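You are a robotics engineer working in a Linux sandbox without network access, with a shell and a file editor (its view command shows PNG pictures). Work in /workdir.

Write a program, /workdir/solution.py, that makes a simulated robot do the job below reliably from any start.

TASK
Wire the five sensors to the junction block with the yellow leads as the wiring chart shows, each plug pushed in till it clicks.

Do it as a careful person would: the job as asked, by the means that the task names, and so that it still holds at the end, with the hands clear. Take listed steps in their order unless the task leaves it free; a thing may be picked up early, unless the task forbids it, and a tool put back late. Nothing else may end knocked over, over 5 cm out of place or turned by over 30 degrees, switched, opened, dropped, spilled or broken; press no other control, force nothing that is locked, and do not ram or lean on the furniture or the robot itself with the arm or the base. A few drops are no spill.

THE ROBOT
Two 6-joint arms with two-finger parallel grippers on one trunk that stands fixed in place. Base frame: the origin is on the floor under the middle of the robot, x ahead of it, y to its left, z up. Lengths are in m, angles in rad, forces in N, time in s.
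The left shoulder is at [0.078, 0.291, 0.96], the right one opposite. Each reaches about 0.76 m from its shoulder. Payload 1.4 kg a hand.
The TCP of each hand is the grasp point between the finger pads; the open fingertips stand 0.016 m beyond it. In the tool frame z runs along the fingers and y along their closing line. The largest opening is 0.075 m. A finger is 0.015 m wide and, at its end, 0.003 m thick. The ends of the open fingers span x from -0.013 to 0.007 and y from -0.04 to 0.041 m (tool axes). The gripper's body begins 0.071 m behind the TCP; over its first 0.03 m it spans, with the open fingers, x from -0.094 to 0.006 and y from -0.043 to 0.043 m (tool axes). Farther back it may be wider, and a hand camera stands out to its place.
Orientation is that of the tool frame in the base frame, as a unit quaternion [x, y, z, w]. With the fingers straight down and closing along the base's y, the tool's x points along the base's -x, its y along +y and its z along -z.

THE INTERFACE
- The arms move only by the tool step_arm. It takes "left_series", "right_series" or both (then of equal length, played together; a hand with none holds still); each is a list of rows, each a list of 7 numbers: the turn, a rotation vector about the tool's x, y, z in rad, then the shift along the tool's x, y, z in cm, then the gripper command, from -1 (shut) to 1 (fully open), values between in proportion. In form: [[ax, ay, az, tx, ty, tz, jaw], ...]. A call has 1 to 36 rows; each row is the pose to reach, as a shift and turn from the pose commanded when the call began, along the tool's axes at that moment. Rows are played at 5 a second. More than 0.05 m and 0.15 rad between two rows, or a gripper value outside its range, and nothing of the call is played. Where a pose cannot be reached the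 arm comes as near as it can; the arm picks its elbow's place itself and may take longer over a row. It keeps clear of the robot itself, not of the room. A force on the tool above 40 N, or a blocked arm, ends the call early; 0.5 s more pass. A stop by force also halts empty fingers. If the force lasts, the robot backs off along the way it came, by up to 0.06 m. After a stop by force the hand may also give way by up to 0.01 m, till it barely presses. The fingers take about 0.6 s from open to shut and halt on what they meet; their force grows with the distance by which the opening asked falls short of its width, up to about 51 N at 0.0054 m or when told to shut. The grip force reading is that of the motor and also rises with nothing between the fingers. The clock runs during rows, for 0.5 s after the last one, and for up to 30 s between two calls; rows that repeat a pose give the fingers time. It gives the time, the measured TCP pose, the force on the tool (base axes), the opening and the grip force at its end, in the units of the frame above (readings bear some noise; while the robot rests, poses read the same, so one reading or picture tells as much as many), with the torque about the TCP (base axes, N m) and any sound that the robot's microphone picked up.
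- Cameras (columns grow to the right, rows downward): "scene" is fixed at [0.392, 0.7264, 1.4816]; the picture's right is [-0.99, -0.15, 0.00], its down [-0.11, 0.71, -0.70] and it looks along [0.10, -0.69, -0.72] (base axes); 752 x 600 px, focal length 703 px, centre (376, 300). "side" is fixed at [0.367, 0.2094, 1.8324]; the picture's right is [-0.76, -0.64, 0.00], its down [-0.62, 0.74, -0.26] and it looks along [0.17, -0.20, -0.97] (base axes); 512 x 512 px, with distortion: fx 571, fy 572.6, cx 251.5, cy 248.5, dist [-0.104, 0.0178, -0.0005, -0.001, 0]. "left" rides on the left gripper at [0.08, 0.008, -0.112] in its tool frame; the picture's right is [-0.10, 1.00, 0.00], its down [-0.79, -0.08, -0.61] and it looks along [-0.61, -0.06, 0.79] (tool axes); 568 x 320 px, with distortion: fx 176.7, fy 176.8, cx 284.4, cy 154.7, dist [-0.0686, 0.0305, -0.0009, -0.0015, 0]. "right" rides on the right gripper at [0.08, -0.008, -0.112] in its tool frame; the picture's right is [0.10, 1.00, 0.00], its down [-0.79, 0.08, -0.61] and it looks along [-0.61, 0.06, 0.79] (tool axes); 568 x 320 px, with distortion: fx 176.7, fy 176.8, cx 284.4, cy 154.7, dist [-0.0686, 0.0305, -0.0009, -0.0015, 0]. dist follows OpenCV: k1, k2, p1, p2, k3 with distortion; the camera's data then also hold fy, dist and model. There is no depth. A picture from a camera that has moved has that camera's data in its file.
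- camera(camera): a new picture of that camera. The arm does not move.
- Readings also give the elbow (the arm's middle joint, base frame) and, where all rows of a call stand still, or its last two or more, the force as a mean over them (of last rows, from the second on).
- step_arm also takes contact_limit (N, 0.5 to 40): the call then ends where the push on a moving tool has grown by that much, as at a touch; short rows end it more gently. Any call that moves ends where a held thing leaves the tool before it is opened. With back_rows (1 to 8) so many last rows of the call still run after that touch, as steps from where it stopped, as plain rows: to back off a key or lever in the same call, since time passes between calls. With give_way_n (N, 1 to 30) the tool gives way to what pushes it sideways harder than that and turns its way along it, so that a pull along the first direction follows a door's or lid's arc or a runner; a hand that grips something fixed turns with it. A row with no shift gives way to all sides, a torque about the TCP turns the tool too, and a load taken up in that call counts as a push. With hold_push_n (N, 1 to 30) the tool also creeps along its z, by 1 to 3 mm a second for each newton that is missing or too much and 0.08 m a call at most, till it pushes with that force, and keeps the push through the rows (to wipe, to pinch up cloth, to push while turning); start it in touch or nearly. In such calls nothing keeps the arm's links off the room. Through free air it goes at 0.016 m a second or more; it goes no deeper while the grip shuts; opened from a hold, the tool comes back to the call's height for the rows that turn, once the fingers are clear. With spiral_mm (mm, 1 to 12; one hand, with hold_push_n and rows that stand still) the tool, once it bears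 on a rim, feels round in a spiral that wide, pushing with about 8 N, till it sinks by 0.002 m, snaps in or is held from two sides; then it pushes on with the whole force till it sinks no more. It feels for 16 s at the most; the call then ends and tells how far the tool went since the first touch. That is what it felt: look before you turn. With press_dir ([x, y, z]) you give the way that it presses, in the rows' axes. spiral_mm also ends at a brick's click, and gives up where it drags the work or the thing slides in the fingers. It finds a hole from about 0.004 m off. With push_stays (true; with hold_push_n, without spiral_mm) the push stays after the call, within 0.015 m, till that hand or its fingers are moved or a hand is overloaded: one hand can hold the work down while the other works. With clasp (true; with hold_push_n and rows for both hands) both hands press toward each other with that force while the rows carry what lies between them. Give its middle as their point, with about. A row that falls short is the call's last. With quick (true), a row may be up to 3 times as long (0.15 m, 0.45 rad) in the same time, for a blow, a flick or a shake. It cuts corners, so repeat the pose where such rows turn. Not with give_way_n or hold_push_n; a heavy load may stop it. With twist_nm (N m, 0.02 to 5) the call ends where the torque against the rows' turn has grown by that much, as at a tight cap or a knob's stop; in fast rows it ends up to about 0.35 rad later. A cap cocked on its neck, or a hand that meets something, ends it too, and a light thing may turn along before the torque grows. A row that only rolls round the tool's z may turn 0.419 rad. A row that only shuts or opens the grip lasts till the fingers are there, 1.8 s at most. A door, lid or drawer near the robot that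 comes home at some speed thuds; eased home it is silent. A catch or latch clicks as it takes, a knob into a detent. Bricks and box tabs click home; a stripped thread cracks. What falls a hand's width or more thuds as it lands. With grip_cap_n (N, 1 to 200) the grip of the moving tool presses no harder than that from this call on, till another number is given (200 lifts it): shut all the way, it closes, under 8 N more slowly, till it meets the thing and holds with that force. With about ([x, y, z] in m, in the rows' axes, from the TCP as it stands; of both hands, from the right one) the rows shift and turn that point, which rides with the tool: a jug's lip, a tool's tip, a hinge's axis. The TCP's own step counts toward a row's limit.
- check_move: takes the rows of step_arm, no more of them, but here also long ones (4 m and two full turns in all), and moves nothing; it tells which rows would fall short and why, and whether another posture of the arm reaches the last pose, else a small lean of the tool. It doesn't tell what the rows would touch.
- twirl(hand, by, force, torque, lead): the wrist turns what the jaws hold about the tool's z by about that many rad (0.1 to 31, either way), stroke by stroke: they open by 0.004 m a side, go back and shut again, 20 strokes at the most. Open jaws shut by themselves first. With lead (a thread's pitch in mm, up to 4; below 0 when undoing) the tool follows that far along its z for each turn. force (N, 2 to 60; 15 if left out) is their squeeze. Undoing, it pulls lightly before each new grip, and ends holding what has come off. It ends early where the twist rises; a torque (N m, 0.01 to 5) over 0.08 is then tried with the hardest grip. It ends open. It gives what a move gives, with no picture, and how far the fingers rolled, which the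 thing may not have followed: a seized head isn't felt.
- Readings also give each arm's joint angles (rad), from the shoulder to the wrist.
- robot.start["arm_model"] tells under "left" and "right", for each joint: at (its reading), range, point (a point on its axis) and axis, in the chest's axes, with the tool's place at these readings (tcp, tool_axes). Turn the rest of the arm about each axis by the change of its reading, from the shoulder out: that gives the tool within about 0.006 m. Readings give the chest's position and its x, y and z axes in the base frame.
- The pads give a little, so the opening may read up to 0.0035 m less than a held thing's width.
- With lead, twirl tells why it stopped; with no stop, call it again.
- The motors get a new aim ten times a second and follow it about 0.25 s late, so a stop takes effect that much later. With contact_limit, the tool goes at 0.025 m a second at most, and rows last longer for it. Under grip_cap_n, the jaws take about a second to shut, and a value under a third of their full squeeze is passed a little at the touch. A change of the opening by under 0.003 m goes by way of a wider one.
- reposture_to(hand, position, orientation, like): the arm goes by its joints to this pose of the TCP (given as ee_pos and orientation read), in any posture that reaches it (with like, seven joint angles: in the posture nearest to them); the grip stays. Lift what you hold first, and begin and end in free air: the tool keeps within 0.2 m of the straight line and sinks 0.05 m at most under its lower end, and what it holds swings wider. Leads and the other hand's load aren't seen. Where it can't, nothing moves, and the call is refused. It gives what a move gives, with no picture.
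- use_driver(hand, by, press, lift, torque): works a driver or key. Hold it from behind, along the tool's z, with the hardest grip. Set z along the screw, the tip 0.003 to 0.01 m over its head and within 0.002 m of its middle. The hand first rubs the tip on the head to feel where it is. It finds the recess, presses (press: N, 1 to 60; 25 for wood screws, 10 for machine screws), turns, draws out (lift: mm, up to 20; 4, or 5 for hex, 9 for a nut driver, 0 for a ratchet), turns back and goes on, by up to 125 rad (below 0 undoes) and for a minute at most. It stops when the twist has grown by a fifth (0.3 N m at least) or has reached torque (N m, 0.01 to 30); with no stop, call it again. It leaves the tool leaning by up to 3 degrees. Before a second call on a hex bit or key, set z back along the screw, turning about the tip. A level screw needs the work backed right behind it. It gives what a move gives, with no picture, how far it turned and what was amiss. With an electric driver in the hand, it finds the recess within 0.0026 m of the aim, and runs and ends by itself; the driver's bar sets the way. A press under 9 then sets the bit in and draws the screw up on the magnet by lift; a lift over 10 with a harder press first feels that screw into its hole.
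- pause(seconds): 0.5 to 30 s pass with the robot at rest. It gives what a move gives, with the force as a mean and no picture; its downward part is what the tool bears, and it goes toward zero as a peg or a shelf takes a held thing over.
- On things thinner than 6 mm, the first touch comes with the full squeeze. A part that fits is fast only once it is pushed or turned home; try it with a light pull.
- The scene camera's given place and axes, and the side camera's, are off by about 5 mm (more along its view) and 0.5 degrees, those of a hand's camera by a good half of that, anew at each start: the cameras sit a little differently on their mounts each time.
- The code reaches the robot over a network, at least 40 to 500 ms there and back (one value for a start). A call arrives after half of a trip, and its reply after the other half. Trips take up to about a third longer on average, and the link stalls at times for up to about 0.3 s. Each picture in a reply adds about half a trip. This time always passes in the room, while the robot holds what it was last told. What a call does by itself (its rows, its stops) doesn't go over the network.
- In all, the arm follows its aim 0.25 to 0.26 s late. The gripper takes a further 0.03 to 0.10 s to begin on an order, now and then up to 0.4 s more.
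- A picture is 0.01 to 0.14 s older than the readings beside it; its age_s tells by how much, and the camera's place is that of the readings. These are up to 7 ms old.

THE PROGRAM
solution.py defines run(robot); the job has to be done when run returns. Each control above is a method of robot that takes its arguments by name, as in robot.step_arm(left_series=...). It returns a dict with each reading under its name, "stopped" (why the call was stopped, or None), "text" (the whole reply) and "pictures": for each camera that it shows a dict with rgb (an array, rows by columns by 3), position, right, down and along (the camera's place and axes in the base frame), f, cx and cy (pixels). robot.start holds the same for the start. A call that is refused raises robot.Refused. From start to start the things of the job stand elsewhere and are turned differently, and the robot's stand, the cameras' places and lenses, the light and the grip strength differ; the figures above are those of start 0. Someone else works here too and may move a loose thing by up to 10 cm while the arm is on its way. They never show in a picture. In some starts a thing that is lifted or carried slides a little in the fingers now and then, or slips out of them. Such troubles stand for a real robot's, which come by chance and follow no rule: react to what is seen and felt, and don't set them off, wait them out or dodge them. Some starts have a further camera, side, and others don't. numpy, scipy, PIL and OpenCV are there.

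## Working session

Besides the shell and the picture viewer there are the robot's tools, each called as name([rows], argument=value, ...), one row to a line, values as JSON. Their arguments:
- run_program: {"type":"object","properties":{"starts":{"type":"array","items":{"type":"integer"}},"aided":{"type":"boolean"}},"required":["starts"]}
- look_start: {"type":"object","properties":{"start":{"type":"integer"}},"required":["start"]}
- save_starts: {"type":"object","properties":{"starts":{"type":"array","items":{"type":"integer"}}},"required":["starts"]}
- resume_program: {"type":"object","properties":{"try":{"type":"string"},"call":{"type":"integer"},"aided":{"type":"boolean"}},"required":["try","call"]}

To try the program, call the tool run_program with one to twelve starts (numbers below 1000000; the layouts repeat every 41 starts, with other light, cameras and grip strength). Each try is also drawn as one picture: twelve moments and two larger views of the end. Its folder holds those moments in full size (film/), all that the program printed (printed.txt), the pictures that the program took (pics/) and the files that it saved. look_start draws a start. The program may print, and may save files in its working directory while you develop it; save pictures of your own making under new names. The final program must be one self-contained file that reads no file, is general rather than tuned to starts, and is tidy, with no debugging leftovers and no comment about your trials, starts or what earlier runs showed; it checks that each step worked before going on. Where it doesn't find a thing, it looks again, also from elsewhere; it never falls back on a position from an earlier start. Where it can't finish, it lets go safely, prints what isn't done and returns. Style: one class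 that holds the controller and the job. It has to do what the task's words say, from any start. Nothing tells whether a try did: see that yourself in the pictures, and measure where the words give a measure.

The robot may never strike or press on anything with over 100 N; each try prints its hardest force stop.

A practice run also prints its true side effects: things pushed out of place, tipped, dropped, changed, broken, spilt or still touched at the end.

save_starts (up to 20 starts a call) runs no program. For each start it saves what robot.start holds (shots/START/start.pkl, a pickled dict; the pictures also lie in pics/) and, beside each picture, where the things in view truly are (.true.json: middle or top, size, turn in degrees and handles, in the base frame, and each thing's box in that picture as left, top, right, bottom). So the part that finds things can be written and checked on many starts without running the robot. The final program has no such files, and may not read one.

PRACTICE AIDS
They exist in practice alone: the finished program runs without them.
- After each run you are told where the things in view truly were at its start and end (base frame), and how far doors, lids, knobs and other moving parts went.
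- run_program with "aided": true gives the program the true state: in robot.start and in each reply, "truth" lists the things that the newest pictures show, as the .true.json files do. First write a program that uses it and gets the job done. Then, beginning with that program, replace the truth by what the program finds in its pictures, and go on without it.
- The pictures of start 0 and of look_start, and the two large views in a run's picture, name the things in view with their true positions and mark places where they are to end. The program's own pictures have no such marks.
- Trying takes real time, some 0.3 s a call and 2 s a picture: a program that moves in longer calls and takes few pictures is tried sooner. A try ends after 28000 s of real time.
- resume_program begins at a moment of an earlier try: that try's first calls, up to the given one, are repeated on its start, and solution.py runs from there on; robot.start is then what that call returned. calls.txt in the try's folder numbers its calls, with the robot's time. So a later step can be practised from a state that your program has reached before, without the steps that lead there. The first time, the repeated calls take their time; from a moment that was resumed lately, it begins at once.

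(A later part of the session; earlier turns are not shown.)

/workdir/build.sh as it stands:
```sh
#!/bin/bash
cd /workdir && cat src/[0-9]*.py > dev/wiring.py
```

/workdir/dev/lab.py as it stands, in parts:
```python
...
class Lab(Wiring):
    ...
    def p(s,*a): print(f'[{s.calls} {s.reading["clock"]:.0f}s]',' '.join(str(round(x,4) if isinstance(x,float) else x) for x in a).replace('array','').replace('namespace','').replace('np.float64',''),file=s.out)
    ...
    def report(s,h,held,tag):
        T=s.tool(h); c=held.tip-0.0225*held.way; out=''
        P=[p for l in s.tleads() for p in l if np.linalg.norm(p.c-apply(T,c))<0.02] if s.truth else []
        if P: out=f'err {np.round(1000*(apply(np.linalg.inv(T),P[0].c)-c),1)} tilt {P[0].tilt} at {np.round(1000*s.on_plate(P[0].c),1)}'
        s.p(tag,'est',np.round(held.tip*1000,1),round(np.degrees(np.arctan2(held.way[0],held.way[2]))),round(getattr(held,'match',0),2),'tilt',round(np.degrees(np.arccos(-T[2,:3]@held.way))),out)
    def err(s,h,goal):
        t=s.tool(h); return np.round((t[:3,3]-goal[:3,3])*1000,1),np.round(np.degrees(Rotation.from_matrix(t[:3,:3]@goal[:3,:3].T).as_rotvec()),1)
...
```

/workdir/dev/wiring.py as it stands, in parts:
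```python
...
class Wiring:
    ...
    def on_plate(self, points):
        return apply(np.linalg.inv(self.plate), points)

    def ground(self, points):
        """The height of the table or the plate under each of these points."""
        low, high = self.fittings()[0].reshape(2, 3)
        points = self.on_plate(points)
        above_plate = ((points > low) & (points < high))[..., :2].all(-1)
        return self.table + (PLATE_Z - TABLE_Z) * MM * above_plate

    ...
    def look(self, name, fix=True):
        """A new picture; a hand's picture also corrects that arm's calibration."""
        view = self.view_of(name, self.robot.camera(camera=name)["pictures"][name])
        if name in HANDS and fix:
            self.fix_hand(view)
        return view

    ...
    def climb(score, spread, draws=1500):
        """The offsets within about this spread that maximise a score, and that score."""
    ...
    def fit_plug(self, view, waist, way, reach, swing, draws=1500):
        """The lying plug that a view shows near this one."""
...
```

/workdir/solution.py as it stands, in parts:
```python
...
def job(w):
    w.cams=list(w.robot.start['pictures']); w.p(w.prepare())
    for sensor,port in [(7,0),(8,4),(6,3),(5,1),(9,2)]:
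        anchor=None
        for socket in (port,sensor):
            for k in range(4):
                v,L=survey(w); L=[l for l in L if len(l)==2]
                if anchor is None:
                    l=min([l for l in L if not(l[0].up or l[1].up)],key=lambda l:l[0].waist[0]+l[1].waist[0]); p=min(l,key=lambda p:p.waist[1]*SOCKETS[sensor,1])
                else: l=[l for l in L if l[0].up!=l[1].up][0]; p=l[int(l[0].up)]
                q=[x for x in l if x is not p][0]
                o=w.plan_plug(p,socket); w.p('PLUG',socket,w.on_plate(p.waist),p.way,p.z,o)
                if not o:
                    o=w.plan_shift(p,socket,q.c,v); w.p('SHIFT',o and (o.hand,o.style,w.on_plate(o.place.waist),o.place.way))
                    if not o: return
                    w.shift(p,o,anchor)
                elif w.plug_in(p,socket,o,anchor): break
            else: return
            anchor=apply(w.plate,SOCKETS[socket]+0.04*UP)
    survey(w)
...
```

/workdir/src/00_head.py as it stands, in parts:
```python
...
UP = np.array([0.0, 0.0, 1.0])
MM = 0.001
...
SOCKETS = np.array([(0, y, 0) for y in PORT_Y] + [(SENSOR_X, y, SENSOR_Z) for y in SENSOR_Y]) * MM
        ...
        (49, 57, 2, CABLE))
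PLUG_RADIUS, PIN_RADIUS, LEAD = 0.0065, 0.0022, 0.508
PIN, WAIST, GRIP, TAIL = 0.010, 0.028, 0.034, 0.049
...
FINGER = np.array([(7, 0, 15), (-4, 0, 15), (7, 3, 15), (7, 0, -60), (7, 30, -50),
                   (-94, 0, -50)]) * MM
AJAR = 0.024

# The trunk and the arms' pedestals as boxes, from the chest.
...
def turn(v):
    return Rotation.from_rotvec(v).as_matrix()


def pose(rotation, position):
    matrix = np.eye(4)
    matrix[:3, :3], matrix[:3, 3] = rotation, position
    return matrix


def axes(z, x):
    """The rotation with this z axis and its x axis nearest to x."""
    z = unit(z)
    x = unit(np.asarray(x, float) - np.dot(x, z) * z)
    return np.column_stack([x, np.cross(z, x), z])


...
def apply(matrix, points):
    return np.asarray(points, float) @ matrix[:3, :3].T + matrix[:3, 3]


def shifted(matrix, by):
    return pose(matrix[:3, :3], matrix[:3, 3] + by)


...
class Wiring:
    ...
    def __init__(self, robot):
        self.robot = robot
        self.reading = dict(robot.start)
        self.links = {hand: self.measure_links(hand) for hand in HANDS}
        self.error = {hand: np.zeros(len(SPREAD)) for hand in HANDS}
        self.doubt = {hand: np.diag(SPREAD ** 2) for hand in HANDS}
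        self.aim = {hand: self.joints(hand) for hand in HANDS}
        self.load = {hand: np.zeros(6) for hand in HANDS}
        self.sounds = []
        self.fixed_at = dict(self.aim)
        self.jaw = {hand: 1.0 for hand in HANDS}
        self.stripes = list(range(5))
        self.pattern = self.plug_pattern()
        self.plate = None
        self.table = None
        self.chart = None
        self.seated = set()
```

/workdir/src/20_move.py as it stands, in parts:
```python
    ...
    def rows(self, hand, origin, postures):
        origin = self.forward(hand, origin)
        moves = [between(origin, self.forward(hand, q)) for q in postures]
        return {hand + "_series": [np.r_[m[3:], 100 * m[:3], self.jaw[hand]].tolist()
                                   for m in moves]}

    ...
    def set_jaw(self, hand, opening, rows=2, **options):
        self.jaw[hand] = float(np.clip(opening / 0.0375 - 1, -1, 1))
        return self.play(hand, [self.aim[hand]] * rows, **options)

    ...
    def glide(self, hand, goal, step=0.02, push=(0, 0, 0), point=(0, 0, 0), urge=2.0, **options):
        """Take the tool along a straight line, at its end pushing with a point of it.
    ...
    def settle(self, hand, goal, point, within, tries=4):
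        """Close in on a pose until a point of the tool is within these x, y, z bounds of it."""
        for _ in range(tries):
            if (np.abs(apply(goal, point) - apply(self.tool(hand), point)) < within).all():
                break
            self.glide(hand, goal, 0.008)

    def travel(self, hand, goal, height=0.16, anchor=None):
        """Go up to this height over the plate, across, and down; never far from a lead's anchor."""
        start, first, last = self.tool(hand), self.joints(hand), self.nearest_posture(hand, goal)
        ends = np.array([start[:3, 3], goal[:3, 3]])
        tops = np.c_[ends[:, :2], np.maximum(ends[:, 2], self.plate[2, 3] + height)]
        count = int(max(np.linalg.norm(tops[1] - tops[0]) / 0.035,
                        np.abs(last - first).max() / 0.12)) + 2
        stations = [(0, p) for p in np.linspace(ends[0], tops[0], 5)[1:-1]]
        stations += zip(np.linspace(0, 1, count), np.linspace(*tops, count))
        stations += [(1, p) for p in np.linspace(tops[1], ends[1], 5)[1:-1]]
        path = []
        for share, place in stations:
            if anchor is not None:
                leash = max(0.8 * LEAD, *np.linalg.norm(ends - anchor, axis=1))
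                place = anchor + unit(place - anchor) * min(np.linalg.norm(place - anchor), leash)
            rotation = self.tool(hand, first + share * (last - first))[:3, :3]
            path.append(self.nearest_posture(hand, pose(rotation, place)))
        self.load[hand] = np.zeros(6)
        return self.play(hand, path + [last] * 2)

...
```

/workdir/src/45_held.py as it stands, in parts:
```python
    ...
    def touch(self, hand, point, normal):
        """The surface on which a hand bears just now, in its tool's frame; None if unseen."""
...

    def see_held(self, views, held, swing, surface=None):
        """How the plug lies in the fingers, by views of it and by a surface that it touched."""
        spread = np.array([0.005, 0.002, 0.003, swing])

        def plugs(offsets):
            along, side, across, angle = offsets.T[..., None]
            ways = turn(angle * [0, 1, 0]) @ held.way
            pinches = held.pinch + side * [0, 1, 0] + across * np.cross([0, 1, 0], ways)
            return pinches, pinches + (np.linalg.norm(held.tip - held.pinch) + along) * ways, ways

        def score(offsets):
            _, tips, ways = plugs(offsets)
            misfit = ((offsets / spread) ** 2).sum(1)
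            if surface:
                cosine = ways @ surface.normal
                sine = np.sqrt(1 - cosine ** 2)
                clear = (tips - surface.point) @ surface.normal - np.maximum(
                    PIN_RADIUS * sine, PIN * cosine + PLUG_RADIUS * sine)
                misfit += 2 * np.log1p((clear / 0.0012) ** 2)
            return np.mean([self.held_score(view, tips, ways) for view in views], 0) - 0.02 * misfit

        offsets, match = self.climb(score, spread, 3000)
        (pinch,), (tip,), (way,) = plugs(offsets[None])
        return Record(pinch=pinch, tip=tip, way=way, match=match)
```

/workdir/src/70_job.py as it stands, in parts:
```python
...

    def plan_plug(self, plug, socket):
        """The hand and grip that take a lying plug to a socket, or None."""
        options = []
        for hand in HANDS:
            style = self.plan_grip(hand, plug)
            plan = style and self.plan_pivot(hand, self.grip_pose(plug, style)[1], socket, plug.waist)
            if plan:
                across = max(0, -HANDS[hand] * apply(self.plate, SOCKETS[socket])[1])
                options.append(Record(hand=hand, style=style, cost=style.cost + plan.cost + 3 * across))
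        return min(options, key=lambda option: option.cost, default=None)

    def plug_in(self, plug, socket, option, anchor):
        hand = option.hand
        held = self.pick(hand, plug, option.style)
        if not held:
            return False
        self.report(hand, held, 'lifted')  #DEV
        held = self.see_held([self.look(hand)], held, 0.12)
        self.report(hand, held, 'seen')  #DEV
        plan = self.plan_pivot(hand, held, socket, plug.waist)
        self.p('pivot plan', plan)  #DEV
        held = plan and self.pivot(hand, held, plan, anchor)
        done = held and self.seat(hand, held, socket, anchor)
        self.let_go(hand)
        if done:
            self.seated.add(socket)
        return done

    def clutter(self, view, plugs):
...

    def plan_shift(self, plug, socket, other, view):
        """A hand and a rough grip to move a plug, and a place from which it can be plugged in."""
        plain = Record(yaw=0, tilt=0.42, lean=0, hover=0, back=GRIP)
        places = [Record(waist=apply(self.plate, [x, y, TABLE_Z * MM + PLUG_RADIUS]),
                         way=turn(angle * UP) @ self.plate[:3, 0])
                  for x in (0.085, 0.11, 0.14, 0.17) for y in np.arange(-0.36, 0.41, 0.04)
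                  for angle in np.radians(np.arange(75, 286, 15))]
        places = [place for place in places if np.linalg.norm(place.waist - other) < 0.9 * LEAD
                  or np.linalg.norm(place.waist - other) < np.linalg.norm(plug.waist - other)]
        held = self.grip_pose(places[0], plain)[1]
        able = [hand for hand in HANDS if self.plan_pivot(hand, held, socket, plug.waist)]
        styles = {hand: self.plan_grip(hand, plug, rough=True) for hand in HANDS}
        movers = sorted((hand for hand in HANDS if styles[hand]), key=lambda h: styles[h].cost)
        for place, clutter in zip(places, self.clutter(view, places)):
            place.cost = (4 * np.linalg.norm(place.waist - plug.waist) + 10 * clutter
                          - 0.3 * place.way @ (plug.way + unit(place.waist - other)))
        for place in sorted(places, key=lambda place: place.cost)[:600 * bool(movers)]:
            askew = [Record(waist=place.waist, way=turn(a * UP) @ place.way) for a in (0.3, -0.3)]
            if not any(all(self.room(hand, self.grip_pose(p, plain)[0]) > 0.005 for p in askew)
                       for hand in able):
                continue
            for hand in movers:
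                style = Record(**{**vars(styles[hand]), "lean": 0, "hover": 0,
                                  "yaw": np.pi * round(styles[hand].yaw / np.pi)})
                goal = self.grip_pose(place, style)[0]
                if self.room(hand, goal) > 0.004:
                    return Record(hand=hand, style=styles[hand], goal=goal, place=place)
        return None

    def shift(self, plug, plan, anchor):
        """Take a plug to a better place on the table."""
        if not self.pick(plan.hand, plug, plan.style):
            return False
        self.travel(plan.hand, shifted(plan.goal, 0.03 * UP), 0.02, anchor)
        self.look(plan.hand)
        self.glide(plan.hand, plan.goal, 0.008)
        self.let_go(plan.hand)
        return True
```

View /workdir/tmp/m.png

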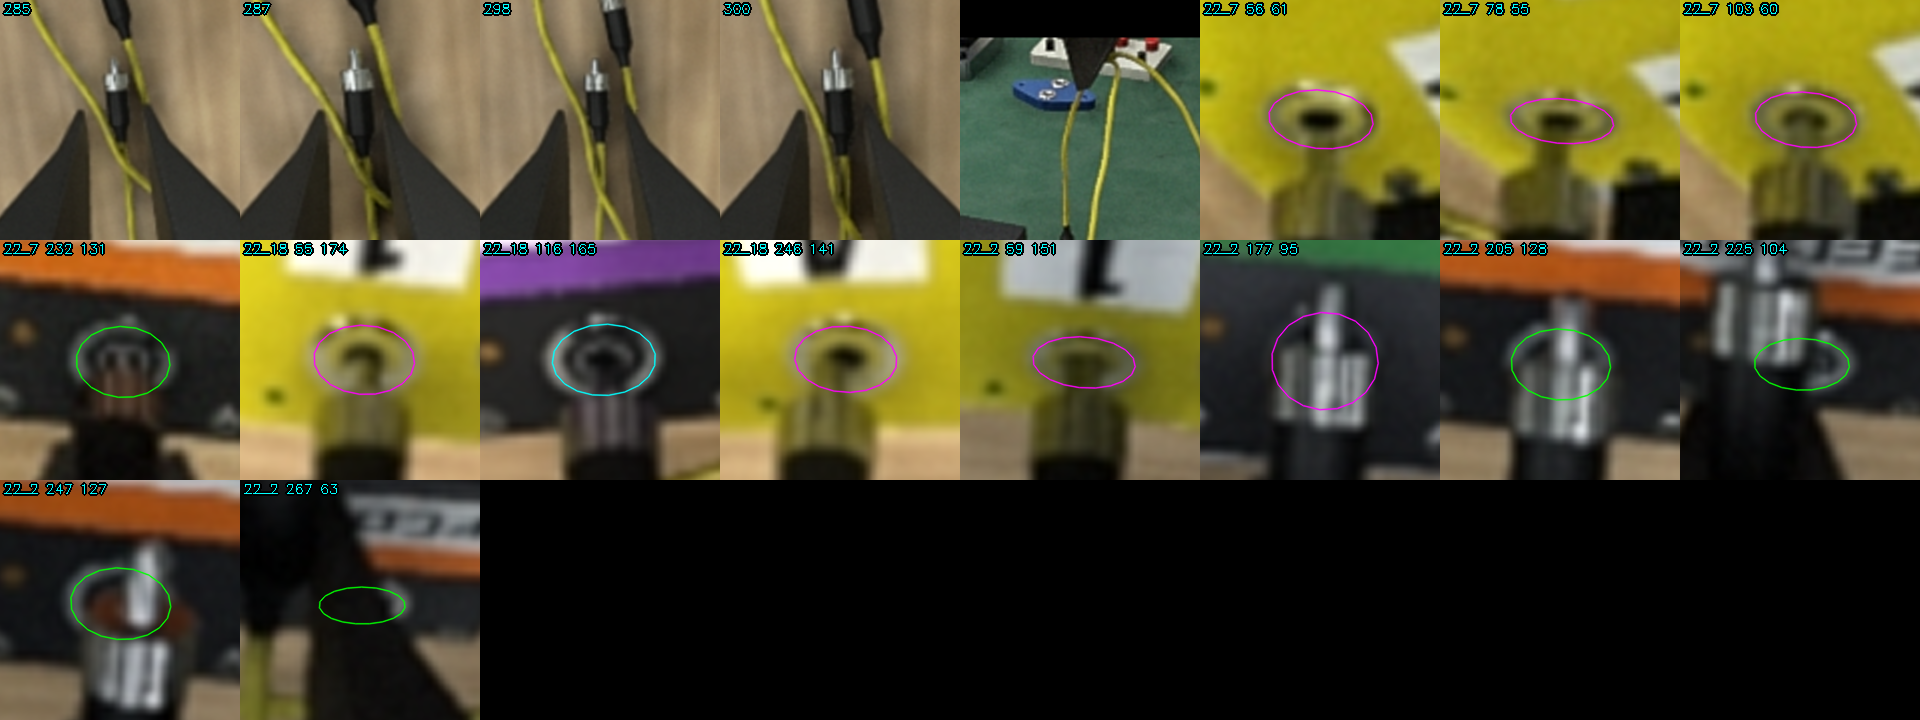

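```bash
cd /workdir && cat > src/50_hand.py <<'E'

    # ------------------------------------------------------------- picking a plug

    def grip_pose(self, plug, style):
        """The pose that grips a lying plug with the fingertips down, and how it is then held."""
        heading = turn(style.yaw * UP) @ plug.way
        rotation = turn(style.lean * heading) @ axes(
            heading * np.sin(style.tilt) - UP * np.cos(style.tilt), heading)
        point = plug.waist + (WAIST - style.back) * plug.way
        corners = np.vstack([(FINGER[:3] + [0, style.radius + MM, MM]) * [1, side, 1]
                             for side in (1, -1)]) @ rotation.T + point
        pinch = np.array([0, 0, ((corners[:, 2] - self.ground(corners)) / rotation[2, 2]).max()])
        way = rotation.T @ heading * np.sign(np.cos(style.yaw))
        return (pose(rotation, point - rotation @ pinch),
                Record(pinch=pinch, way=way, tip=pinch + style.back * way))

    @staticmethod
    def styles(kind, tries=0):
        """Ways to grip, the best first: a plug to plug it in or to shift it, or a cable."""
        yaws, leans = np.array([0, 0.25, -0.25]), np.array([0, 0.13, -0.13, 0.26, -0.26])
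        tilts, best, back = (0.35, 0.25, 0.12), (0.35, 0.12)[tries % 2], GRIP - 0.003 * (tries % 2)
        if kind != "plug":
            yaws = np.add.outer([0, np.pi], np.r_[yaws, 0.5, -0.5, 0.75, -0.75]).ravel()
            tilts, best, back = (0.4, 0, -0.3, -0.55, -0.8), 0, (WAIST, 0.017, 0.038)[tries % 3]
            leans = np.r_[leans, 0.38, -0.38] if kind == "shift" else leans[:3]
        return sorted((Record(yaw=yaw, tilt=tilt, lean=lean, back=back,
                              radius=CABLE_RADIUS if kind == "cable" else PLUG_RADIUS,
                              cost=1.5 * abs(np.sin(yaw)) + 1.5 * abs(lean) + abs(tilt - best))
                       for yaw, tilt, lean in itertools.product(yaws, tilts, leans)),
                      key=lambda style: style.cost)

    def plan_grip(self, hand, plug, styles):
        """The first of these ways to grip that has room, or None."""
        for style in styles:
            tool, held = self.grip_pose(plug, style)
            if held.pinch[2] < 0.0152 and all(
                    self.room(hand, shifted(tool, up * UP)) > 0.003 for up in (0, 0.03)):
                return style
        return None

    def opening(self, hand):
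        return self.reading[hand + "_opening"]

    def holds_plug(self, hand):
        return 0.011 < self.opening(hand) < 0.0142

    def pick(self, hand, plug, style):
        """Grip a lying plug, guided by the hand's camera; how it is held, or None."""
        def goal(height):
            return shifted(self.grip_pose(plug, style)[0], height * UP)

        self.jaw[hand] = (AJAR + 0.016 * abs(np.sin(style.yaw))) / abs(np.cos(style.yaw))
        if not self.travel(hand, goal(0.06)):
            return None
        for height, reach, swing in ((0.02, 0.02, 0.5), (0.013, 0.006, 0.2)):
            plug = self.fit_plug(self.look(hand), plug.waist, plug.way, reach, swing)
            self.p('pick fit', plug.waist, plug.way, plug.match)  #DEV
            if plug.match < 0.25 or self.room(hand, goal(0)) < -0.002:
                return None
            self.glide(hand, goal(height))
        self.settle(hand, goal(0.013), np.zeros(3), (0.0015, 0.0015, 0.004))
        self.glide(hand, goal(-0.002), 0.004)
        self.p('landed', *self.err(hand, goal(0)), self.force(hand))  #DEV
        self.set_jaw(hand, PINCH, rows=6, grip_cap_n=GENTLE)
        self.p('gentle', self.opening(hand), *self.err(hand, goal(0)))  #DEV
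        if self.opening(hand) > 0.0142 and abs(np.sin(style.yaw)) < 0.3:
            # Another cable lies against the plug: grip again just above it.
            self.set_jaw(hand, AJAR)
            self.glide(hand, shifted(self.tool(hand), 0.003 * UP))
            self.set_jaw(hand, PINCH, rows=6)
            self.p('gentle again', self.opening(hand), *self.err(hand, goal(0)))  #DEV
        self.set_jaw(hand, PINCH, rows=3, grip_cap_n=FIRM)
        self.p('shut', self.opening(hand), self.reading[hand + '_gripper_force'], *self.err(hand, goal(0)))  #DEV
        if not self.holds_plug(hand):
            self.let_go(hand)
            return None
        held = self.grip_pose(plug, style)[1]
        held.tip = held.tip + held.way * ((goal(0) - self.tool(hand))[:3, 3] @ plug.way)
        self.glide(hand, goal(0.03), 0.01)
        return held

    def lay_down(self, hand, held, goal, height, anchor):
        """Put what the hand holds on the table, in a pose as for gripping it there."""
        goal = shifted(goal, max(self.table + 0.004 - apply(goal, held.tip)[2], MM) * UP)
        if self.travel(hand, shifted(goal, 0.025 * UP), height, anchor):
            self.glide(hand, goal, 0.008)
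        self.let_go(hand)

    def let_go(self, hand):
        self.glide(hand, self.tool(hand), urge=1)
        self.set_jaw(hand, max(AJAR, self.opening(hand) + 0.01), rows=3)
        self.glide(hand, shifted(self.tool(hand), 0.03 * UP), 0.01)

    # ------------------------------------------------- turning a plug and plugging it in

    def holding(self, held, tip, azimuth, slant=0.0):
        """The tool's pose with a held plug's tip here and its tail slanting away by so much."""
        out = turn(azimuth * UP) @ self.plate[:3, 0]
        tilt = self.angle(held) - slant
        rotation = axes(out * np.sin(tilt) - UP * np.cos(tilt), -out)
        return pose(rotation, tip - rotation @ held.tip)

    @staticmethod
    def angle(held):
        """The angle between a held plug and the fingers."""
        return np.arctan2(held.way[0], held.way[2])

    @staticmethod
    def turned(held, angle):
        """The held plug once it has turned in the fingers to this angle."""
        way = np.array([np.sin(angle), 0, np.cos(angle)])
        return Record(pinch=held.pinch, way=way,
                      tip=held.pinch + way * np.linalg.norm(held.tip - held.pinch))

    def plan_seat(self, hand, held, socket):
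        """The best azimuth from which to plug in, or None."""
        mouth, options = apply(self.plate, SOCKETS[socket]), []
        for azimuth in np.arange(-1.6, 1.61, 0.2):
            tool = self.holding(held, mouth, azimuth)
            room = min(self.room(hand, shifted(tool, -PIN * UP), -15 * UP, held.tip),
                       self.room(hand, shifted(tool, 0.03 * UP)))
            if room > 0.002:
                options.append(Record(azimuth=azimuth,
                                      cost=0.5 * abs(azimuth) + 100 * max(0.012 - room, 0)))
        return min(options, key=lambda option: option.cost, default=None)

    def pivot_pose(self, held, plan, slant):
        """The pose in which the held plug touches the wall at this slant."""
        clear = max(PIN_RADIUS * np.cos(slant), PLUG_RADIUS * np.cos(slant) - PIN * np.sin(slant))
        return self.holding(self.turned(held, plan.angle + slant),
                            plan.spot + clear * self.plate[:3, 0], plan.azimuth, slant)

    def plan_pivot(self, hand, held, socket, origin):
        """Where and how far to turn a held plug so that it can go into this socket, or None."""
        plans, origin = [], self.on_plate(origin)
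        for angle in (0.6, 0.48, 0.38, 0.28, 0.18):
            seat = self.plan_seat(hand, self.turned(held, angle + 0.05), socket)
            for place, azimuth in itertools.product(SOCKETS, (0, 0.25, -0.25) if seat else ()):
                crowd = sum(np.exp(-((place[1] - SOCKETS[s, 1]) / 0.08) ** 2) for s in self.seated)
                detour = abs(place[1] - origin[1]) + 1.2 * abs(place[1] - SOCKETS[socket, 1])
                spot = apply(self.plate, [0.02 - place[0], place[1], place[2] - 0.019])
                plans.append(Record(spot=spot, azimuth=azimuth, angle=angle,
                                    cost=seat.cost + abs(angle - 0.4) + 0.5 * crowd + detour
                                    + 2 * abs(azimuth)))
        for plan in sorted(plans, key=lambda plan: plan.cost):
            if all(self.room(hand, self.pivot_pose(held, plan, slant), -3 * self.plate[:3, 0],
                             held.tip) > 0.002 for slant in (self.angle(held) - plan.angle, 0.1)):
                return plan
        return None

    def pivot(self, hand, held, plan, anchor):
        """Stand the plug upright in a light grip by pressing it against a wall; how it is held."""
        out, slant = turn(plan.azimuth * UP) @ self.plate[:3, 0], self.angle(held) - plan.angle
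        start = self.pivot_pose(held, plan, slant)
        if not self.travel(hand, shifted(start, 0.012 * out + 0.01 * UP), CRUISE, anchor):
            return None
        self.look(hand)
        if not self.holds_plug(hand):
            return None
        self.settle(hand, shifted(start, 0.003 * out), held.tip, (0.004, 0.004, 0.002), 2)
        self.set_jaw(hand, PINCH, rows=4, grip_cap_n=LIGHT)
        slants = np.linspace(0, 1.2, 13)
        reaches = [apply(self.pivot_pose(held, plan, s), held.pinch) @ out for s in slants]
        push = 0.8
        while slant > 0.06 and push < 6 and self.holds_plug(hand):
            if not self.glide(hand, self.pivot_pose(held, plan, max(slant - 0.3, 0)), 0.003,
                              -push * out, held.tip):
                break
            slant = np.interp(apply(self.tool(hand), held.pinch) @ out, reaches, slants)
            self.p('pivot', push, slant, self.opening(hand), self.reading[hand + '_gripper_force'])  #DEV
            push += 0.5
        self.set_jaw(hand, 0 if self.holds_plug(hand) else PINCH, rows=3, grip_cap_n=FIRM)
        self.glide(hand, shifted(self.tool(hand), 0.006 * out), 0.01)
        return self.turned(held, plan.angle + slant) if self.holds_plug(hand) else None

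    def press(self, hand, held, rotation, force):
        """Push the held plug down where it stands; how high its tip then is."""
        goal = pose(rotation, apply(self.tool(hand), held.tip) - rotation @ held.tip)
        self.glide(hand, goal, 0.002, -force * UP, held.tip, urge=1)
        self.p('press', force, np.round(1000 * (apply(self.tool(hand), held.tip) - self.mouth), 1), self.force(hand))  #DEV
        return apply(self.tool(hand), held.tip)[2]

    def push_home(self, hand, held, tool):
        """Lower the plug from over its socket, push it in and rock it; True once it clicks."""
        heard, top = len(self.sounds), apply(tool, held.tip)[2]
        self.settle(hand, shifted(tool, 0.004 * UP), held.tip, (0.001, 0.001, 0.002))
        self.glide(hand, shifted(tool, -0.002 * UP), 0.002, urge=1)
        self.look(hand, False); self.report(hand, held, 'touch')  #DEV
        side = tool[:3, 1]
        for force, nod, roll in ((4, 0, 0), (9, 0, 0), (15, 0, 0), (16, 0.12, 0), (16, -0.12, 0),
                                 (17, 0, 0.1), (17, 0, -0.1), (20, 0, 0)):
            rock = turn(nod * side + roll * np.cross(side, UP))
            depth = top - self.press(hand, held, rock @ tool[:3, :3], force)
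            if "snap" in self.sounds[heard:]:
                return True
            if force == 15 and depth < 0.005:
                break
        self.look(hand, False); self.report(hand, held, 'failed')  #DEV
        self.press(hand, held, tool[:3, :3], 1)
        return "snap" in self.sounds[heard:]

    def seat(self, hand, held, socket, anchor):
        """Feel with the tip beside the socket where the plug is, then plug it in; True if so."""
        mouth = apply(self.plate, SOCKETS[socket])
        beside = mouth - 0.011 * self.plate[:3, 0]
        self.mouth = mouth  #DEV
        for ahead, aside in ((0, 0), (0, 0), (2, 0), (-2, 0), (0, 2), (0, -2)):
            plan = self.angle(held) < 0.9 and self.plan_seat(hand, held, socket)
            if not plan:
                break
            tool = self.holding(held, beside, plan.azimuth)
            near = np.linalg.norm((tool - self.tool(hand))[:2, 3]) < 0.065
            if not self.travel(hand, shifted(tool, 0.015 * UP), 0 if near else CRUISE, anchor):
                break
            view = self.look(hand)
            if not self.holds_plug(hand):
                break
            self.report(hand, held, 'over')  #DEV
            self.glide(hand, shifted(tool, -0.002 * UP), 0.005)
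            self.glide(hand, shifted(tool, -0.003 * UP), 0.005, -2 * UP, held.tip)
            surface = self.touch(hand, mouth, UP)
            held = self.see_held([view], held, surface)
            self.report(hand, held, 'felt' if surface else 'unfelt')  #DEV
            side = tool[:3, 1]
            tool = self.holding(held, mouth + (ahead * np.cross(side, UP) + aside * side) * MM,
                                plan.azimuth)
            self.glide(hand, shifted(self.tool(hand), 0.006 * UP))
            if self.angle(held) < 0.9 and self.glide(hand, shifted(tool, 0.007 * UP)):
                self.look(hand)
                if self.push_home(hand, held, tool):
                    return True
                self.glide(hand, shifted(tool, 0.015 * UP), 0.005)
        return False
E
python - <<'E'
import re
def sub(f,a,b):
    s=open(f).read(); assert a in s,(f,a); open(f,'w').write(s.replace(a,b))
sub('src/00_head.py','AJAR = 0.024\n','AJAR, PINCH, CRUISE = 0.024, 0.0075, 0.16\nLIGHT, GENTLE, FIRM = 3, 6, 200\n')
sub('src/00_head.py','PLUG_RADIUS, PIN_RADIUS, LEAD = 0.0065, 0.0022, 0.508','PLUG_RADIUS, PIN_RADIUS, CABLE_RADIUS, LEAD = 0.0065, 0.0022, 0.002, 0.508')
sub('src/00_head.py','self.jaw = {hand: 1.0 for','self.jaw = {hand: 0.075 for')
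sub('src/20_move.py','100 * m[:3], self.jaw[hand]]','100 * m[:3], self.jaw[hand] / 0.0375 - 1]')
sub('src/20_move.py','float(np.clip(opening / 0.0375 - 1, -1, 1))','opening')
sub('src/20_move.py','height=0.16','height=CRUISE')
sub('src/20_move.py','''        stations = [(0, p) for p in np.linspace(ends[0], tops[0], 5)[1:-1]]
''','''        rise, fall = ((tops - ends)[:, 2] / 0.035 + 2).astype(int)
        stations = [(0, p) for p in np.linspace(ends[0], tops[0], rise)[1:-1]]
''')
sub('src/20_move.py','ends[1], 5)[1:-1]','ends[1], fall)[1:-1]')
sub('src/45_held.py','def see_held(self, views, held, swing, surface=None):','def see_held(self, views, held, surface=None):')
sub('src/45_held.py','''        spread = np.array([0.005, 0.002, 0.003, swing])

''','')
sub('src/45_held.py','misfit = ((offsets / spread) ** 2).sum(1)','misfit = 0.5 * np.log1p((offsets / [0.003, 0.002, 0.002, 0.12]) ** 2).sum(1)')
sub('src/45_held.py','self.climb(score, spread, 3000)','self.climb(score, [0.007, 0.002, 0.004, 0.6 if surface else 0.2], 6000)')
sub('src/70_job.py','self.see_held([self.look(hand)], held, 0.12)','self.see_held([self.look(hand)], held)')
sub('src/70_job.py','style = self.plan_grip(hand, plug)','style = self.plan_grip(hand, plug, self.styles("plug", tries))')
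sub('src/70_job.py','def plan_plug(self, plug, socket):','def plan_plug(self, plug, socket, tries):')
sub('src/70_job.py','''        held = plan and self.pivot(hand, held, plan, anchor)
        done = held and self.seat(hand, held, socket, anchor)
        self.let_go(hand)
        if done:
            self.seated.add(socket)
        return done
''','''        upright = plan and self.pivot(hand, held, plan, anchor)
        if upright and self.seat(hand, upright, socket, anchor):
            self.seated.add(socket)
        if socket in self.seated or self.opening(hand) < 0.01:
            self.let_go(hand)
        else:
            self.lay_down(hand, upright or held, self.grip_pose(plug, option.style)[0], CRUISE, anchor)
        return socket in self.seated
''')
sub('src/70_job.py','plain = Record(yaw=0, tilt=0.42, lean=0, hover=0, back=GRIP)','plain = self.styles("plug")[0]')
sub('src/70_job.py','def plan_shift(self, plug, socket, other, view):','def plan_shift(self, plug, socket, other, view, tries):')
sub('src/70_job.py','self.plan_grip(hand, plug, rough=True)','self.plan_grip(hand, plug, self.styles("shift", tries))')
sub('src/70_job.py',', "hover": 0,',',')
s=open('src/70_job.py').read(); s=s[:s.index('        if not self.pick(plan.hand, plug, plan.style):')]+'''        held = self.pick(plan.hand, plug, plan.style)
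        if held:
            self.lay_down(plan.hand, held, plan.goal, 0.02, anchor)
'''; open('src/70_job.py','w').write(s)
sub('solution.py','o=w.plan_plug(p,socket)','o=k!=2 and w.plan_plug(p,socket,k)')
sub('solution.py','q.c,v)','q.c,v,k)')
sub('solution.py',"p.way,p.z,o)","p.way,p.z,o and (o.hand,o.style.yaw,o.style.tilt,o.style.lean))")
sub('solution.py',"(o.hand,o.style,w","(o.hand,o.style.yaw,o.style.tilt,o.style.lean,w")
E
cat > dev/ed.py <<'E'
def sub(f,a,b):
    f='/workdir/'+(f if '.' in f else __import__('glob').glob(f'src/{f}*',root_dir='/workdir')[0]); s=open(f).read(); assert a in s,(f,a); open(f,'w').write(s.replace(a,b))
def cut(f,a,b,new):
    f='/workdir/'+(f if '.' in f else __import__('glob').glob(f'src/{f}*',root_dir='/workdir')[0]); s=open(f).read(); i=s.index(a); j=s.index(b,i+1) if b else len(s); open(f,'w').write(s[:i]+new+s[j:])
E
./build.sh; python -c "
import sys; sys.path.insert(0,'dev'); import wiring"
```

```text
(no output)
```

run_program(starts=[2,7,12,18,5,9], aided=true)

```text
start 2: the program ran to its end; ended at 1041 s after 658 calls; force stops 0; side effects: none; picture: runs/023_start2/film.png
truly, at the start (base frame, m): sensor lead middle [0.504, 0.098, 0.743]; sensor plug middle [0.524, 0.374, 0.747], turned -3.0 degrees; sensor plug middle [0.484, -0.179, 0.747], turned -4.0 degrees; sensor lead middle [0.549, -0.028, 0.743]; sensor plug middle [0.552, 0.249, 0.747], turned 0.0 degrees; sensor plug middle [0.545, -0.305, 0.747], turned 0.0 degrees; sensor lead middle [0.581, 0.048, 0.743]; sensor plug middle [0.59, 0.325, 0.747], turned -95.0 degrees; sensor plug middle [0.577, -0.229, 0.747], turned 0.0 degrees; sensor lead middle [0.601, -0.053, 0.743]; sensor plug middle [0.631, 0.223, 0.747],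 turned 2.0 degrees; sensor plug middle [0.577, -0.329, 0.747], turned -3.0 degrees; sensor lead middle [0.597, 0.137, 0.745]; sensor plug middle [0.564, 0.412, 0.747], turned -169.0 degrees; sensor plug middle [0.658, -0.131, 0.747], turned 18.0 degrees
truly, at the end (base frame, m): sensor lead middle [0.485, 0.118, 0.803]; sensor plug middle [0.417, 0.205, 0.794], turned -135.0 degrees; sensor plug middle [0.414, 0.123, 0.785], turned 180.0 degrees; sensor lead middle [0.501, -0.055, 0.838]; sensor plug middle [0.414, -0.044, 0.786], turned 0.0 degrees; sensor plug middle [0.417, -0.145, 0.795], turned -46.0 degrees; sensor lead middle [0.49, 0.125, 0.795]; sensor plug middle [0.417, 0.275, 0.793], turned -90.0 degrees; sensor plug middle [0.414, -0.002, 0.785], turned 180.0 degrees; sensor lead middle [0.47, 0.154, 0.821]; sensor plug middle [0.417, 0.344, 0.793], turned -124.0 degrees; sensor plug middle [0.414, 0.082, 0.785], turned 180.0 degrees; sensor lead middle [0.5, -0.054, 0.786]; sensor plug middle [0.414, 0.04, 0.785], turned 1.0 degrees; sensor plug middle [0.503, -0.293, 0.747], turned -36.0 degrees; star wheel middle [0.6, -0.495, 0.801], turned -90.0 degrees

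start 7: the program ran to its end; ended at 1090 s after 731 calls; force stops 2, the hardest at 43 N; side effects: none; picture: runs/023_start7/film.png
truly, at the start (base frame, m): sensor lead middle [0.396, 0.021, 0.743]; sensor plug middle [0.425, 0.296, 0.747], turned -103.0 degrees; sensor plug middle [0.387, -0.256, 0.747], turned 167.0 degrees; sensor lead middle [0.413, 0.147, 0.743]; sensor plug middle [0.394, 0.424, 0.747], turned 7.0 degrees; sensor plug middle [0.432, -0.129, 0.747], turned 12.0 degrees; sensor lead middle [0.47, 0.097, 0.743]; sensor plug middle [0.477, 0.373, 0.747], turned 3.0 degrees; sensor plug middle [0.477, -0.178, 0.747], turned -3.0 degrees; sensor lead middle [0.517, 0.032, 0.743]; sensor plug middle [0.498, 0.306, 0.747], turned -2.0 degrees; sensor plug middle [0.539, -0.242, 0.747], turned 10.0 degrees; sensor lead middle [0.517, 0.138, 0.745]; sensor plug middle [0.444, 0.403, 0.747], turned 7.0 degrees; sensor plug middle [0.568, -0.13, 0.747], turned 3.0 degrees; spacer sleeve middle [0.342, -0.458, 0.767], turned 180.0 degrees
truly, at the end (base frame, m): sensor lead middle [0.38, 0.154, 0.842]; sensor plug middle [0.316, 0.255, 0.793], turned 135.0 degrees; sensor plug middle [0.314, 0.173, 0.785], turned -146.0 degrees; sensor lead middle [0.34, -0.017, 0.81]; sensor plug middle [0.315, 0.006, 0.785], turned 45.0 degrees; sensor plug middle [0.317, -0.095, 0.794], turned -45.0 degrees; sensor lead middle [0.425, 0.154, 0.781]; sensor plug middle [0.491, 0.371, 0.75], turned -173.0 degrees; sensor plug middle [0.314, 0.048, 0.785], turned 134.0 degrees; sensor lead middle [0.518, 0.032, 0.743]; sensor plug middle [0.497, 0.306, 0.747], turned 18.0 degrees; sensor plug middle [0.539, -0.242, 0.747], turned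 16.0 degrees; sensor lead middle [0.469, 0.132, 0.747]; sensor plug middle [0.412, 0.398, 0.747], turned -5.0 degrees; sensor plug middle [0.553, -0.131, 0.747], turned -161.0 degrees; foot bush middle [0.297, -0.503, 0.755], turned 180.0 degrees

start 12: the program ran to its end; ended at 355 s after 248 calls; force stops 0; side effects: none; picture: runs/023_start12/film.png
truly, at the start (base frame, m): sensor lead middle [0.321, 0.075, 0.743]; sensor plug middle [0.32, 0.352, 0.747], turned 1.0 degrees; sensor plug middle [0.323, -0.203, 0.747], turned 1.0 degrees; sensor lead middle [0.386, 0.045, 0.743]; sensor plug middle [0.386, 0.322, 0.747], turned 6.0 degrees; sensor plug middle [0.379, -0.232, 0.747], turned 1.0 degrees; sensor lead middle [0.403, 0.217, 0.743]; sensor plug middle [0.373, 0.493, 0.747], turned 9.0 degrees; sensor plug middle [0.435, -0.058, 0.747], turned -82.0 degrees; sensor lead middle [0.437, 0.139, 0.743]; sensor plug middle [0.458, 0.415, 0.747], turned -4.0 degrees; sensor plug middle [0.416, -0.138, 0.747], turned 0.0 degrees; sensor lead middle [0.526, 0.046, 0.743]; sensor plug middle [0.49, 0.321, 0.747], turned 8.0 degrees; sensor plug middle [0.562, -0.229, 0.747], turned 8.0 degrees; wiring chart middle [0.655, 0.17, 0.873], turned -81.0 degrees
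truly, at the end (base frame, m): sensor lead middle [0.427, 0.117, 0.748]; sensor plug middle [0.33, 0.356, 0.747], turned -152.0 degrees; sensor plug middle [0.339, -0.077, 0.747], turned -79.0 degrees; sensor lead middle [0.386, 0.045, 0.743]; sensor plug middle [0.386, 0.322, 0.747], turned 8.0 degrees; sensor plug middle [0.379, -0.232, 0.747], turned 3.0 degrees; sensor lead middle [0.403, 0.217, 0.743]; sensor plug middle [0.373, 0.493, 0.747], turned 16.0 degrees; sensor plug middle [0.435, -0.058, 0.747], turned -81.0 degrees; sensor lead middle [0.437, 0.139, 0.743]; sensor plug middle [0.458, 0.415, 0.747], turned 1.0 degrees; sensor plug middle [0.416, -0.138, 0.747], turned -4.0 degrees; sensor lead middle [0.526, 0.046, 0.743]; sensor plug middle [0.49, 0.321, 0.747], turned 8.0 degrees; sensor plug middle [0.562, -0.229, 0.747], turned 8.0 degrees; foot bush middle [0.247, -0.453, 0.755], turned 180.0 degrees

start 18: the program ran to its end; ended at 792 s after 539 calls; force stops 0; side effects: none; picture: runs/023_start18/film.png
truly, at the start (base frame, m): sensor lead middle [0.446, 0.021, 0.743]; sensor plug middle [0.455, 0.298, 0.747], turned -3.0 degrees; sensor plug middle [0.439, -0.256, 0.747], turned -2.0 degrees; sensor lead middle [0.449, 0.052, 0.744]; sensor plug middle [0.397, 0.324, 0.747], turned -93.0 degrees; sensor plug middle [0.519, -0.214, 0.747], turned -71.0 degrees; sensor lead middle [0.564, -0.13, 0.745]; sensor plug middle [0.503, 0.139, 0.747], turned -164.0 degrees; sensor plug middle [0.61, -0.403, 0.747], turned 11.0 degrees; sensor lead middle [0.518, -0.15, 0.744]; sensor plug middle [0.556, 0.123, 0.747], turned -116.0 degrees; sensor plug middle [0.472, -0.422, 0.747], turned -12.0 degrees; sensor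 lead middle [0.541, 0.028, 0.744]; sensor plug middle [0.524, 0.304, 0.747], turned -1.0 degrees; sensor plug middle [0.551, -0.249, 0.747], turned -169.0 degrees; foot bush middle [0.347, -0.608, 0.755], turned 180.0 degrees
truly, at the end (base frame, m): sensor lead middle [0.412, -0.01, 0.807]; sensor plug middle [0.366, 0.104, 0.793], turned -135.0 degrees; sensor plug middle [0.364, 0.023, 0.787], turned 179.0 degrees; sensor lead middle [0.436, -0.106, 0.789]; sensor plug middle [0.364, -0.144, 0.786], turned 34.0 degrees; sensor plug middle [0.444, -0.286, 0.747], turned -33.0 degrees; sensor lead middle [0.565, -0.13, 0.745]; sensor plug middle [0.503, 0.139, 0.747], turned -163.0 degrees; sensor plug middle [0.61, -0.403, 0.747], turned 11.0 degrees; sensor lead middle [0.518, -0.15, 0.744]; sensor plug middle [0.556, 0.123, 0.747], turned -90.0 degrees; sensor plug middle [0.472, -0.422, 0.747], turned -6.0 degrees; sensor lead middle [0.542, 0.028, 0.744]; sensor plug middle [0.524, 0.304, 0.747], turned 2.0 degrees; sensor plug middle [0.551, -0.248, 0.747], turned -151.0 degrees; star wheel middle [0.55, -0.595, 0.801], turned -90.0 degrees

start 5: the program ran to its end; ended at 781 s after 615 calls; force stops 1, the hardest at 40 N; side effects: none; picture: runs/023_start5/film.png
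truly, at the start (base frame, m): sensor lead middle [0.48, 0.232, 0.743]; sensor plug middle [0.495, 0.509, 0.747], turned -2.0 degrees; sensor plug middle [0.465, -0.045, 0.747], turned -3.0 degrees; sensor lead middle [0.515, 0.144, 0.743]; sensor plug middle [0.527, 0.421, 0.747], turned -2.0 degrees; sensor plug middle [0.503, -0.133, 0.747], turned -2.0 degrees; sensor lead middle [0.585, 0.218, 0.743]; sensor plug middle [0.612, 0.494, 0.747], turned -3.0 degrees; sensor plug middle [0.558, -0.058, 0.747], turned -2.0 degrees; sensor lead middle [0.622, 0.093, 0.743]; sensor plug middle [0.623, 0.37, 0.747], turned 1.0 degrees; sensor plug middle [0.62, -0.185, 0.747], turned 0.0 degrees; sensor lead middle [0.55, 0.078, 0.743]; sensor plug middle [0.557, 0.355, 0.747], turned -1.0 degrees; sensor plug middle [0.544, -0.199, 0.747], turned -1.0 degrees; foot bush middle [0.397, -0.408, 0.755], turned 180.0 degrees
truly, at the end (base frame, m): sensor lead middle [0.494, 0.22, 0.857]; sensor plug middle [0.418, 0.305, 0.794], turned -134.0 degrees; sensor plug middle [0.415, 0.224, 0.786], turned 180.0 degrees; sensor lead middle [0.539, 0.001, 0.787]; sensor plug middle [0.414, 0.056, 0.785], turned 0.0 degrees; sensor plug middle [0.481, -0.17, 0.748], turned 17.0 degrees; sensor lead middle [0.585, 0.218, 0.743]; sensor plug middle [0.612, 0.494, 0.747], turned 0.0 degrees; sensor plug middle [0.558, -0.058, 0.747], turned 1.0 degrees; sensor lead middle [0.622, 0.093, 0.743]; sensor plug middle [0.623, 0.37, 0.747], turned 1.0 degrees; sensor plug middle [0.62, -0.185, 0.747], turned 0.0 degrees; sensor lead middle [0.55, 0.078, 0.743]; sensor plug middle [0.557, 0.355, 0.747], turned 2.0 degrees; sensor plug middle [0.544, -0.199, 0.747], turned 4.0 degrees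; spacer sleeve middle [0.442, -0.408, 0.767], turned 180.0 degrees

start 9: the program ran to its end; ended at 10 s after 9 calls; force stops 0; side effects: none; picture: runs/023_start9/film.png
truly, at the start (base frame, m): sensor lead middle [0.364, 0.139, 0.745]; sensor plug middle [0.379, 0.409, 0.747], turned 13.0 degrees; sensor plug middle [0.317, -0.132, 0.747], turned 179.0 degrees; sensor lead middle [0.323, 0.117, 0.749]; sensor plug middle [0.333, 0.385, 0.747], turned -15.0 degrees; sensor plug middle [0.429, -0.126, 0.747], turned -135.0 degrees; sensor lead middle [0.373, -0.031, 0.743]; sensor plug middle [0.415, 0.242, 0.747], turned -6.0 degrees; sensor plug middle [0.343, -0.304, 0.747], turned -1.0 degrees; sensor lead middle [0.369, 0.058, 0.743]; sensor plug middle [0.41, 0.331, 0.747], turned 5.0 degrees; sensor plug middle [0.319, -0.214, 0.747], turned -4.0 degrees; sensor lead middle [0.517, -0.059, 0.743]; sensor plug middle [0.492, 0.217, 0.747], turned 6.0 degrees; sensor plug middle [0.542, -0.335, 0.747], turned 6.0 degrees; spacer sleeve middle [0.292, -0.508, 0.767], turned 180.0 degrees
truly, at the end (base frame, m): sensor lead middle [0.364, 0.139, 0.745]; sensor plug middle [0.379, 0.409, 0.747], turned 13.0 degrees; sensor plug middle [0.317, -0.132, 0.747], turned 179.0 degrees; sensor lead middle [0.323, 0.117, 0.749]; sensor plug middle [0.333, 0.385, 0.747], turned -15.0 degrees; sensor plug middle [0.429, -0.126, 0.747], turned -135.0 degrees; sensor lead middle [0.373, -0.031, 0.743]; sensor plug middle [0.415, 0.242, 0.747], turned -6.0 degrees; sensor plug middle [0.343, -0.304, 0.747], turned -1.0 degrees; sensor lead middle [0.369, 0.058, 0.743]; sensor plug middle [0.41, 0.331, 0.747], turned 5.0 degrees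; sensor plug middle [0.319, -0.214, 0.747], turned -4.0 degrees; sensor lead middle [0.517, -0.059, 0.743]; sensor plug middle [0.492, 0.217, 0.747], turned 6.0 degrees; sensor plug middle [0.542, -0.335, 0.747], turned 6.0 degrees; foot bush middle [0.247, -0.508, 0.755], turned 180.0 degrees
Traceback (most recent call last):
  File "/workdir/dev/lab.py", line 62, in run
    try: f(w)
         ~^^^
  File "solution.py", line 18, in job
    v,L=survey(w); L=[l for l in L if len(l)==2]
        ~~~~~~^^^
  File "solution.py", line 9, in survey
    p.up=p.tilt<20 and p.c[2]>w.table+0.04; p.z=p.c[2]-w.table
                                                ~~~~~~^~~~~~~~
TypeError: unsupported operand type(s) for -: 'float' and 'NoneType'
```

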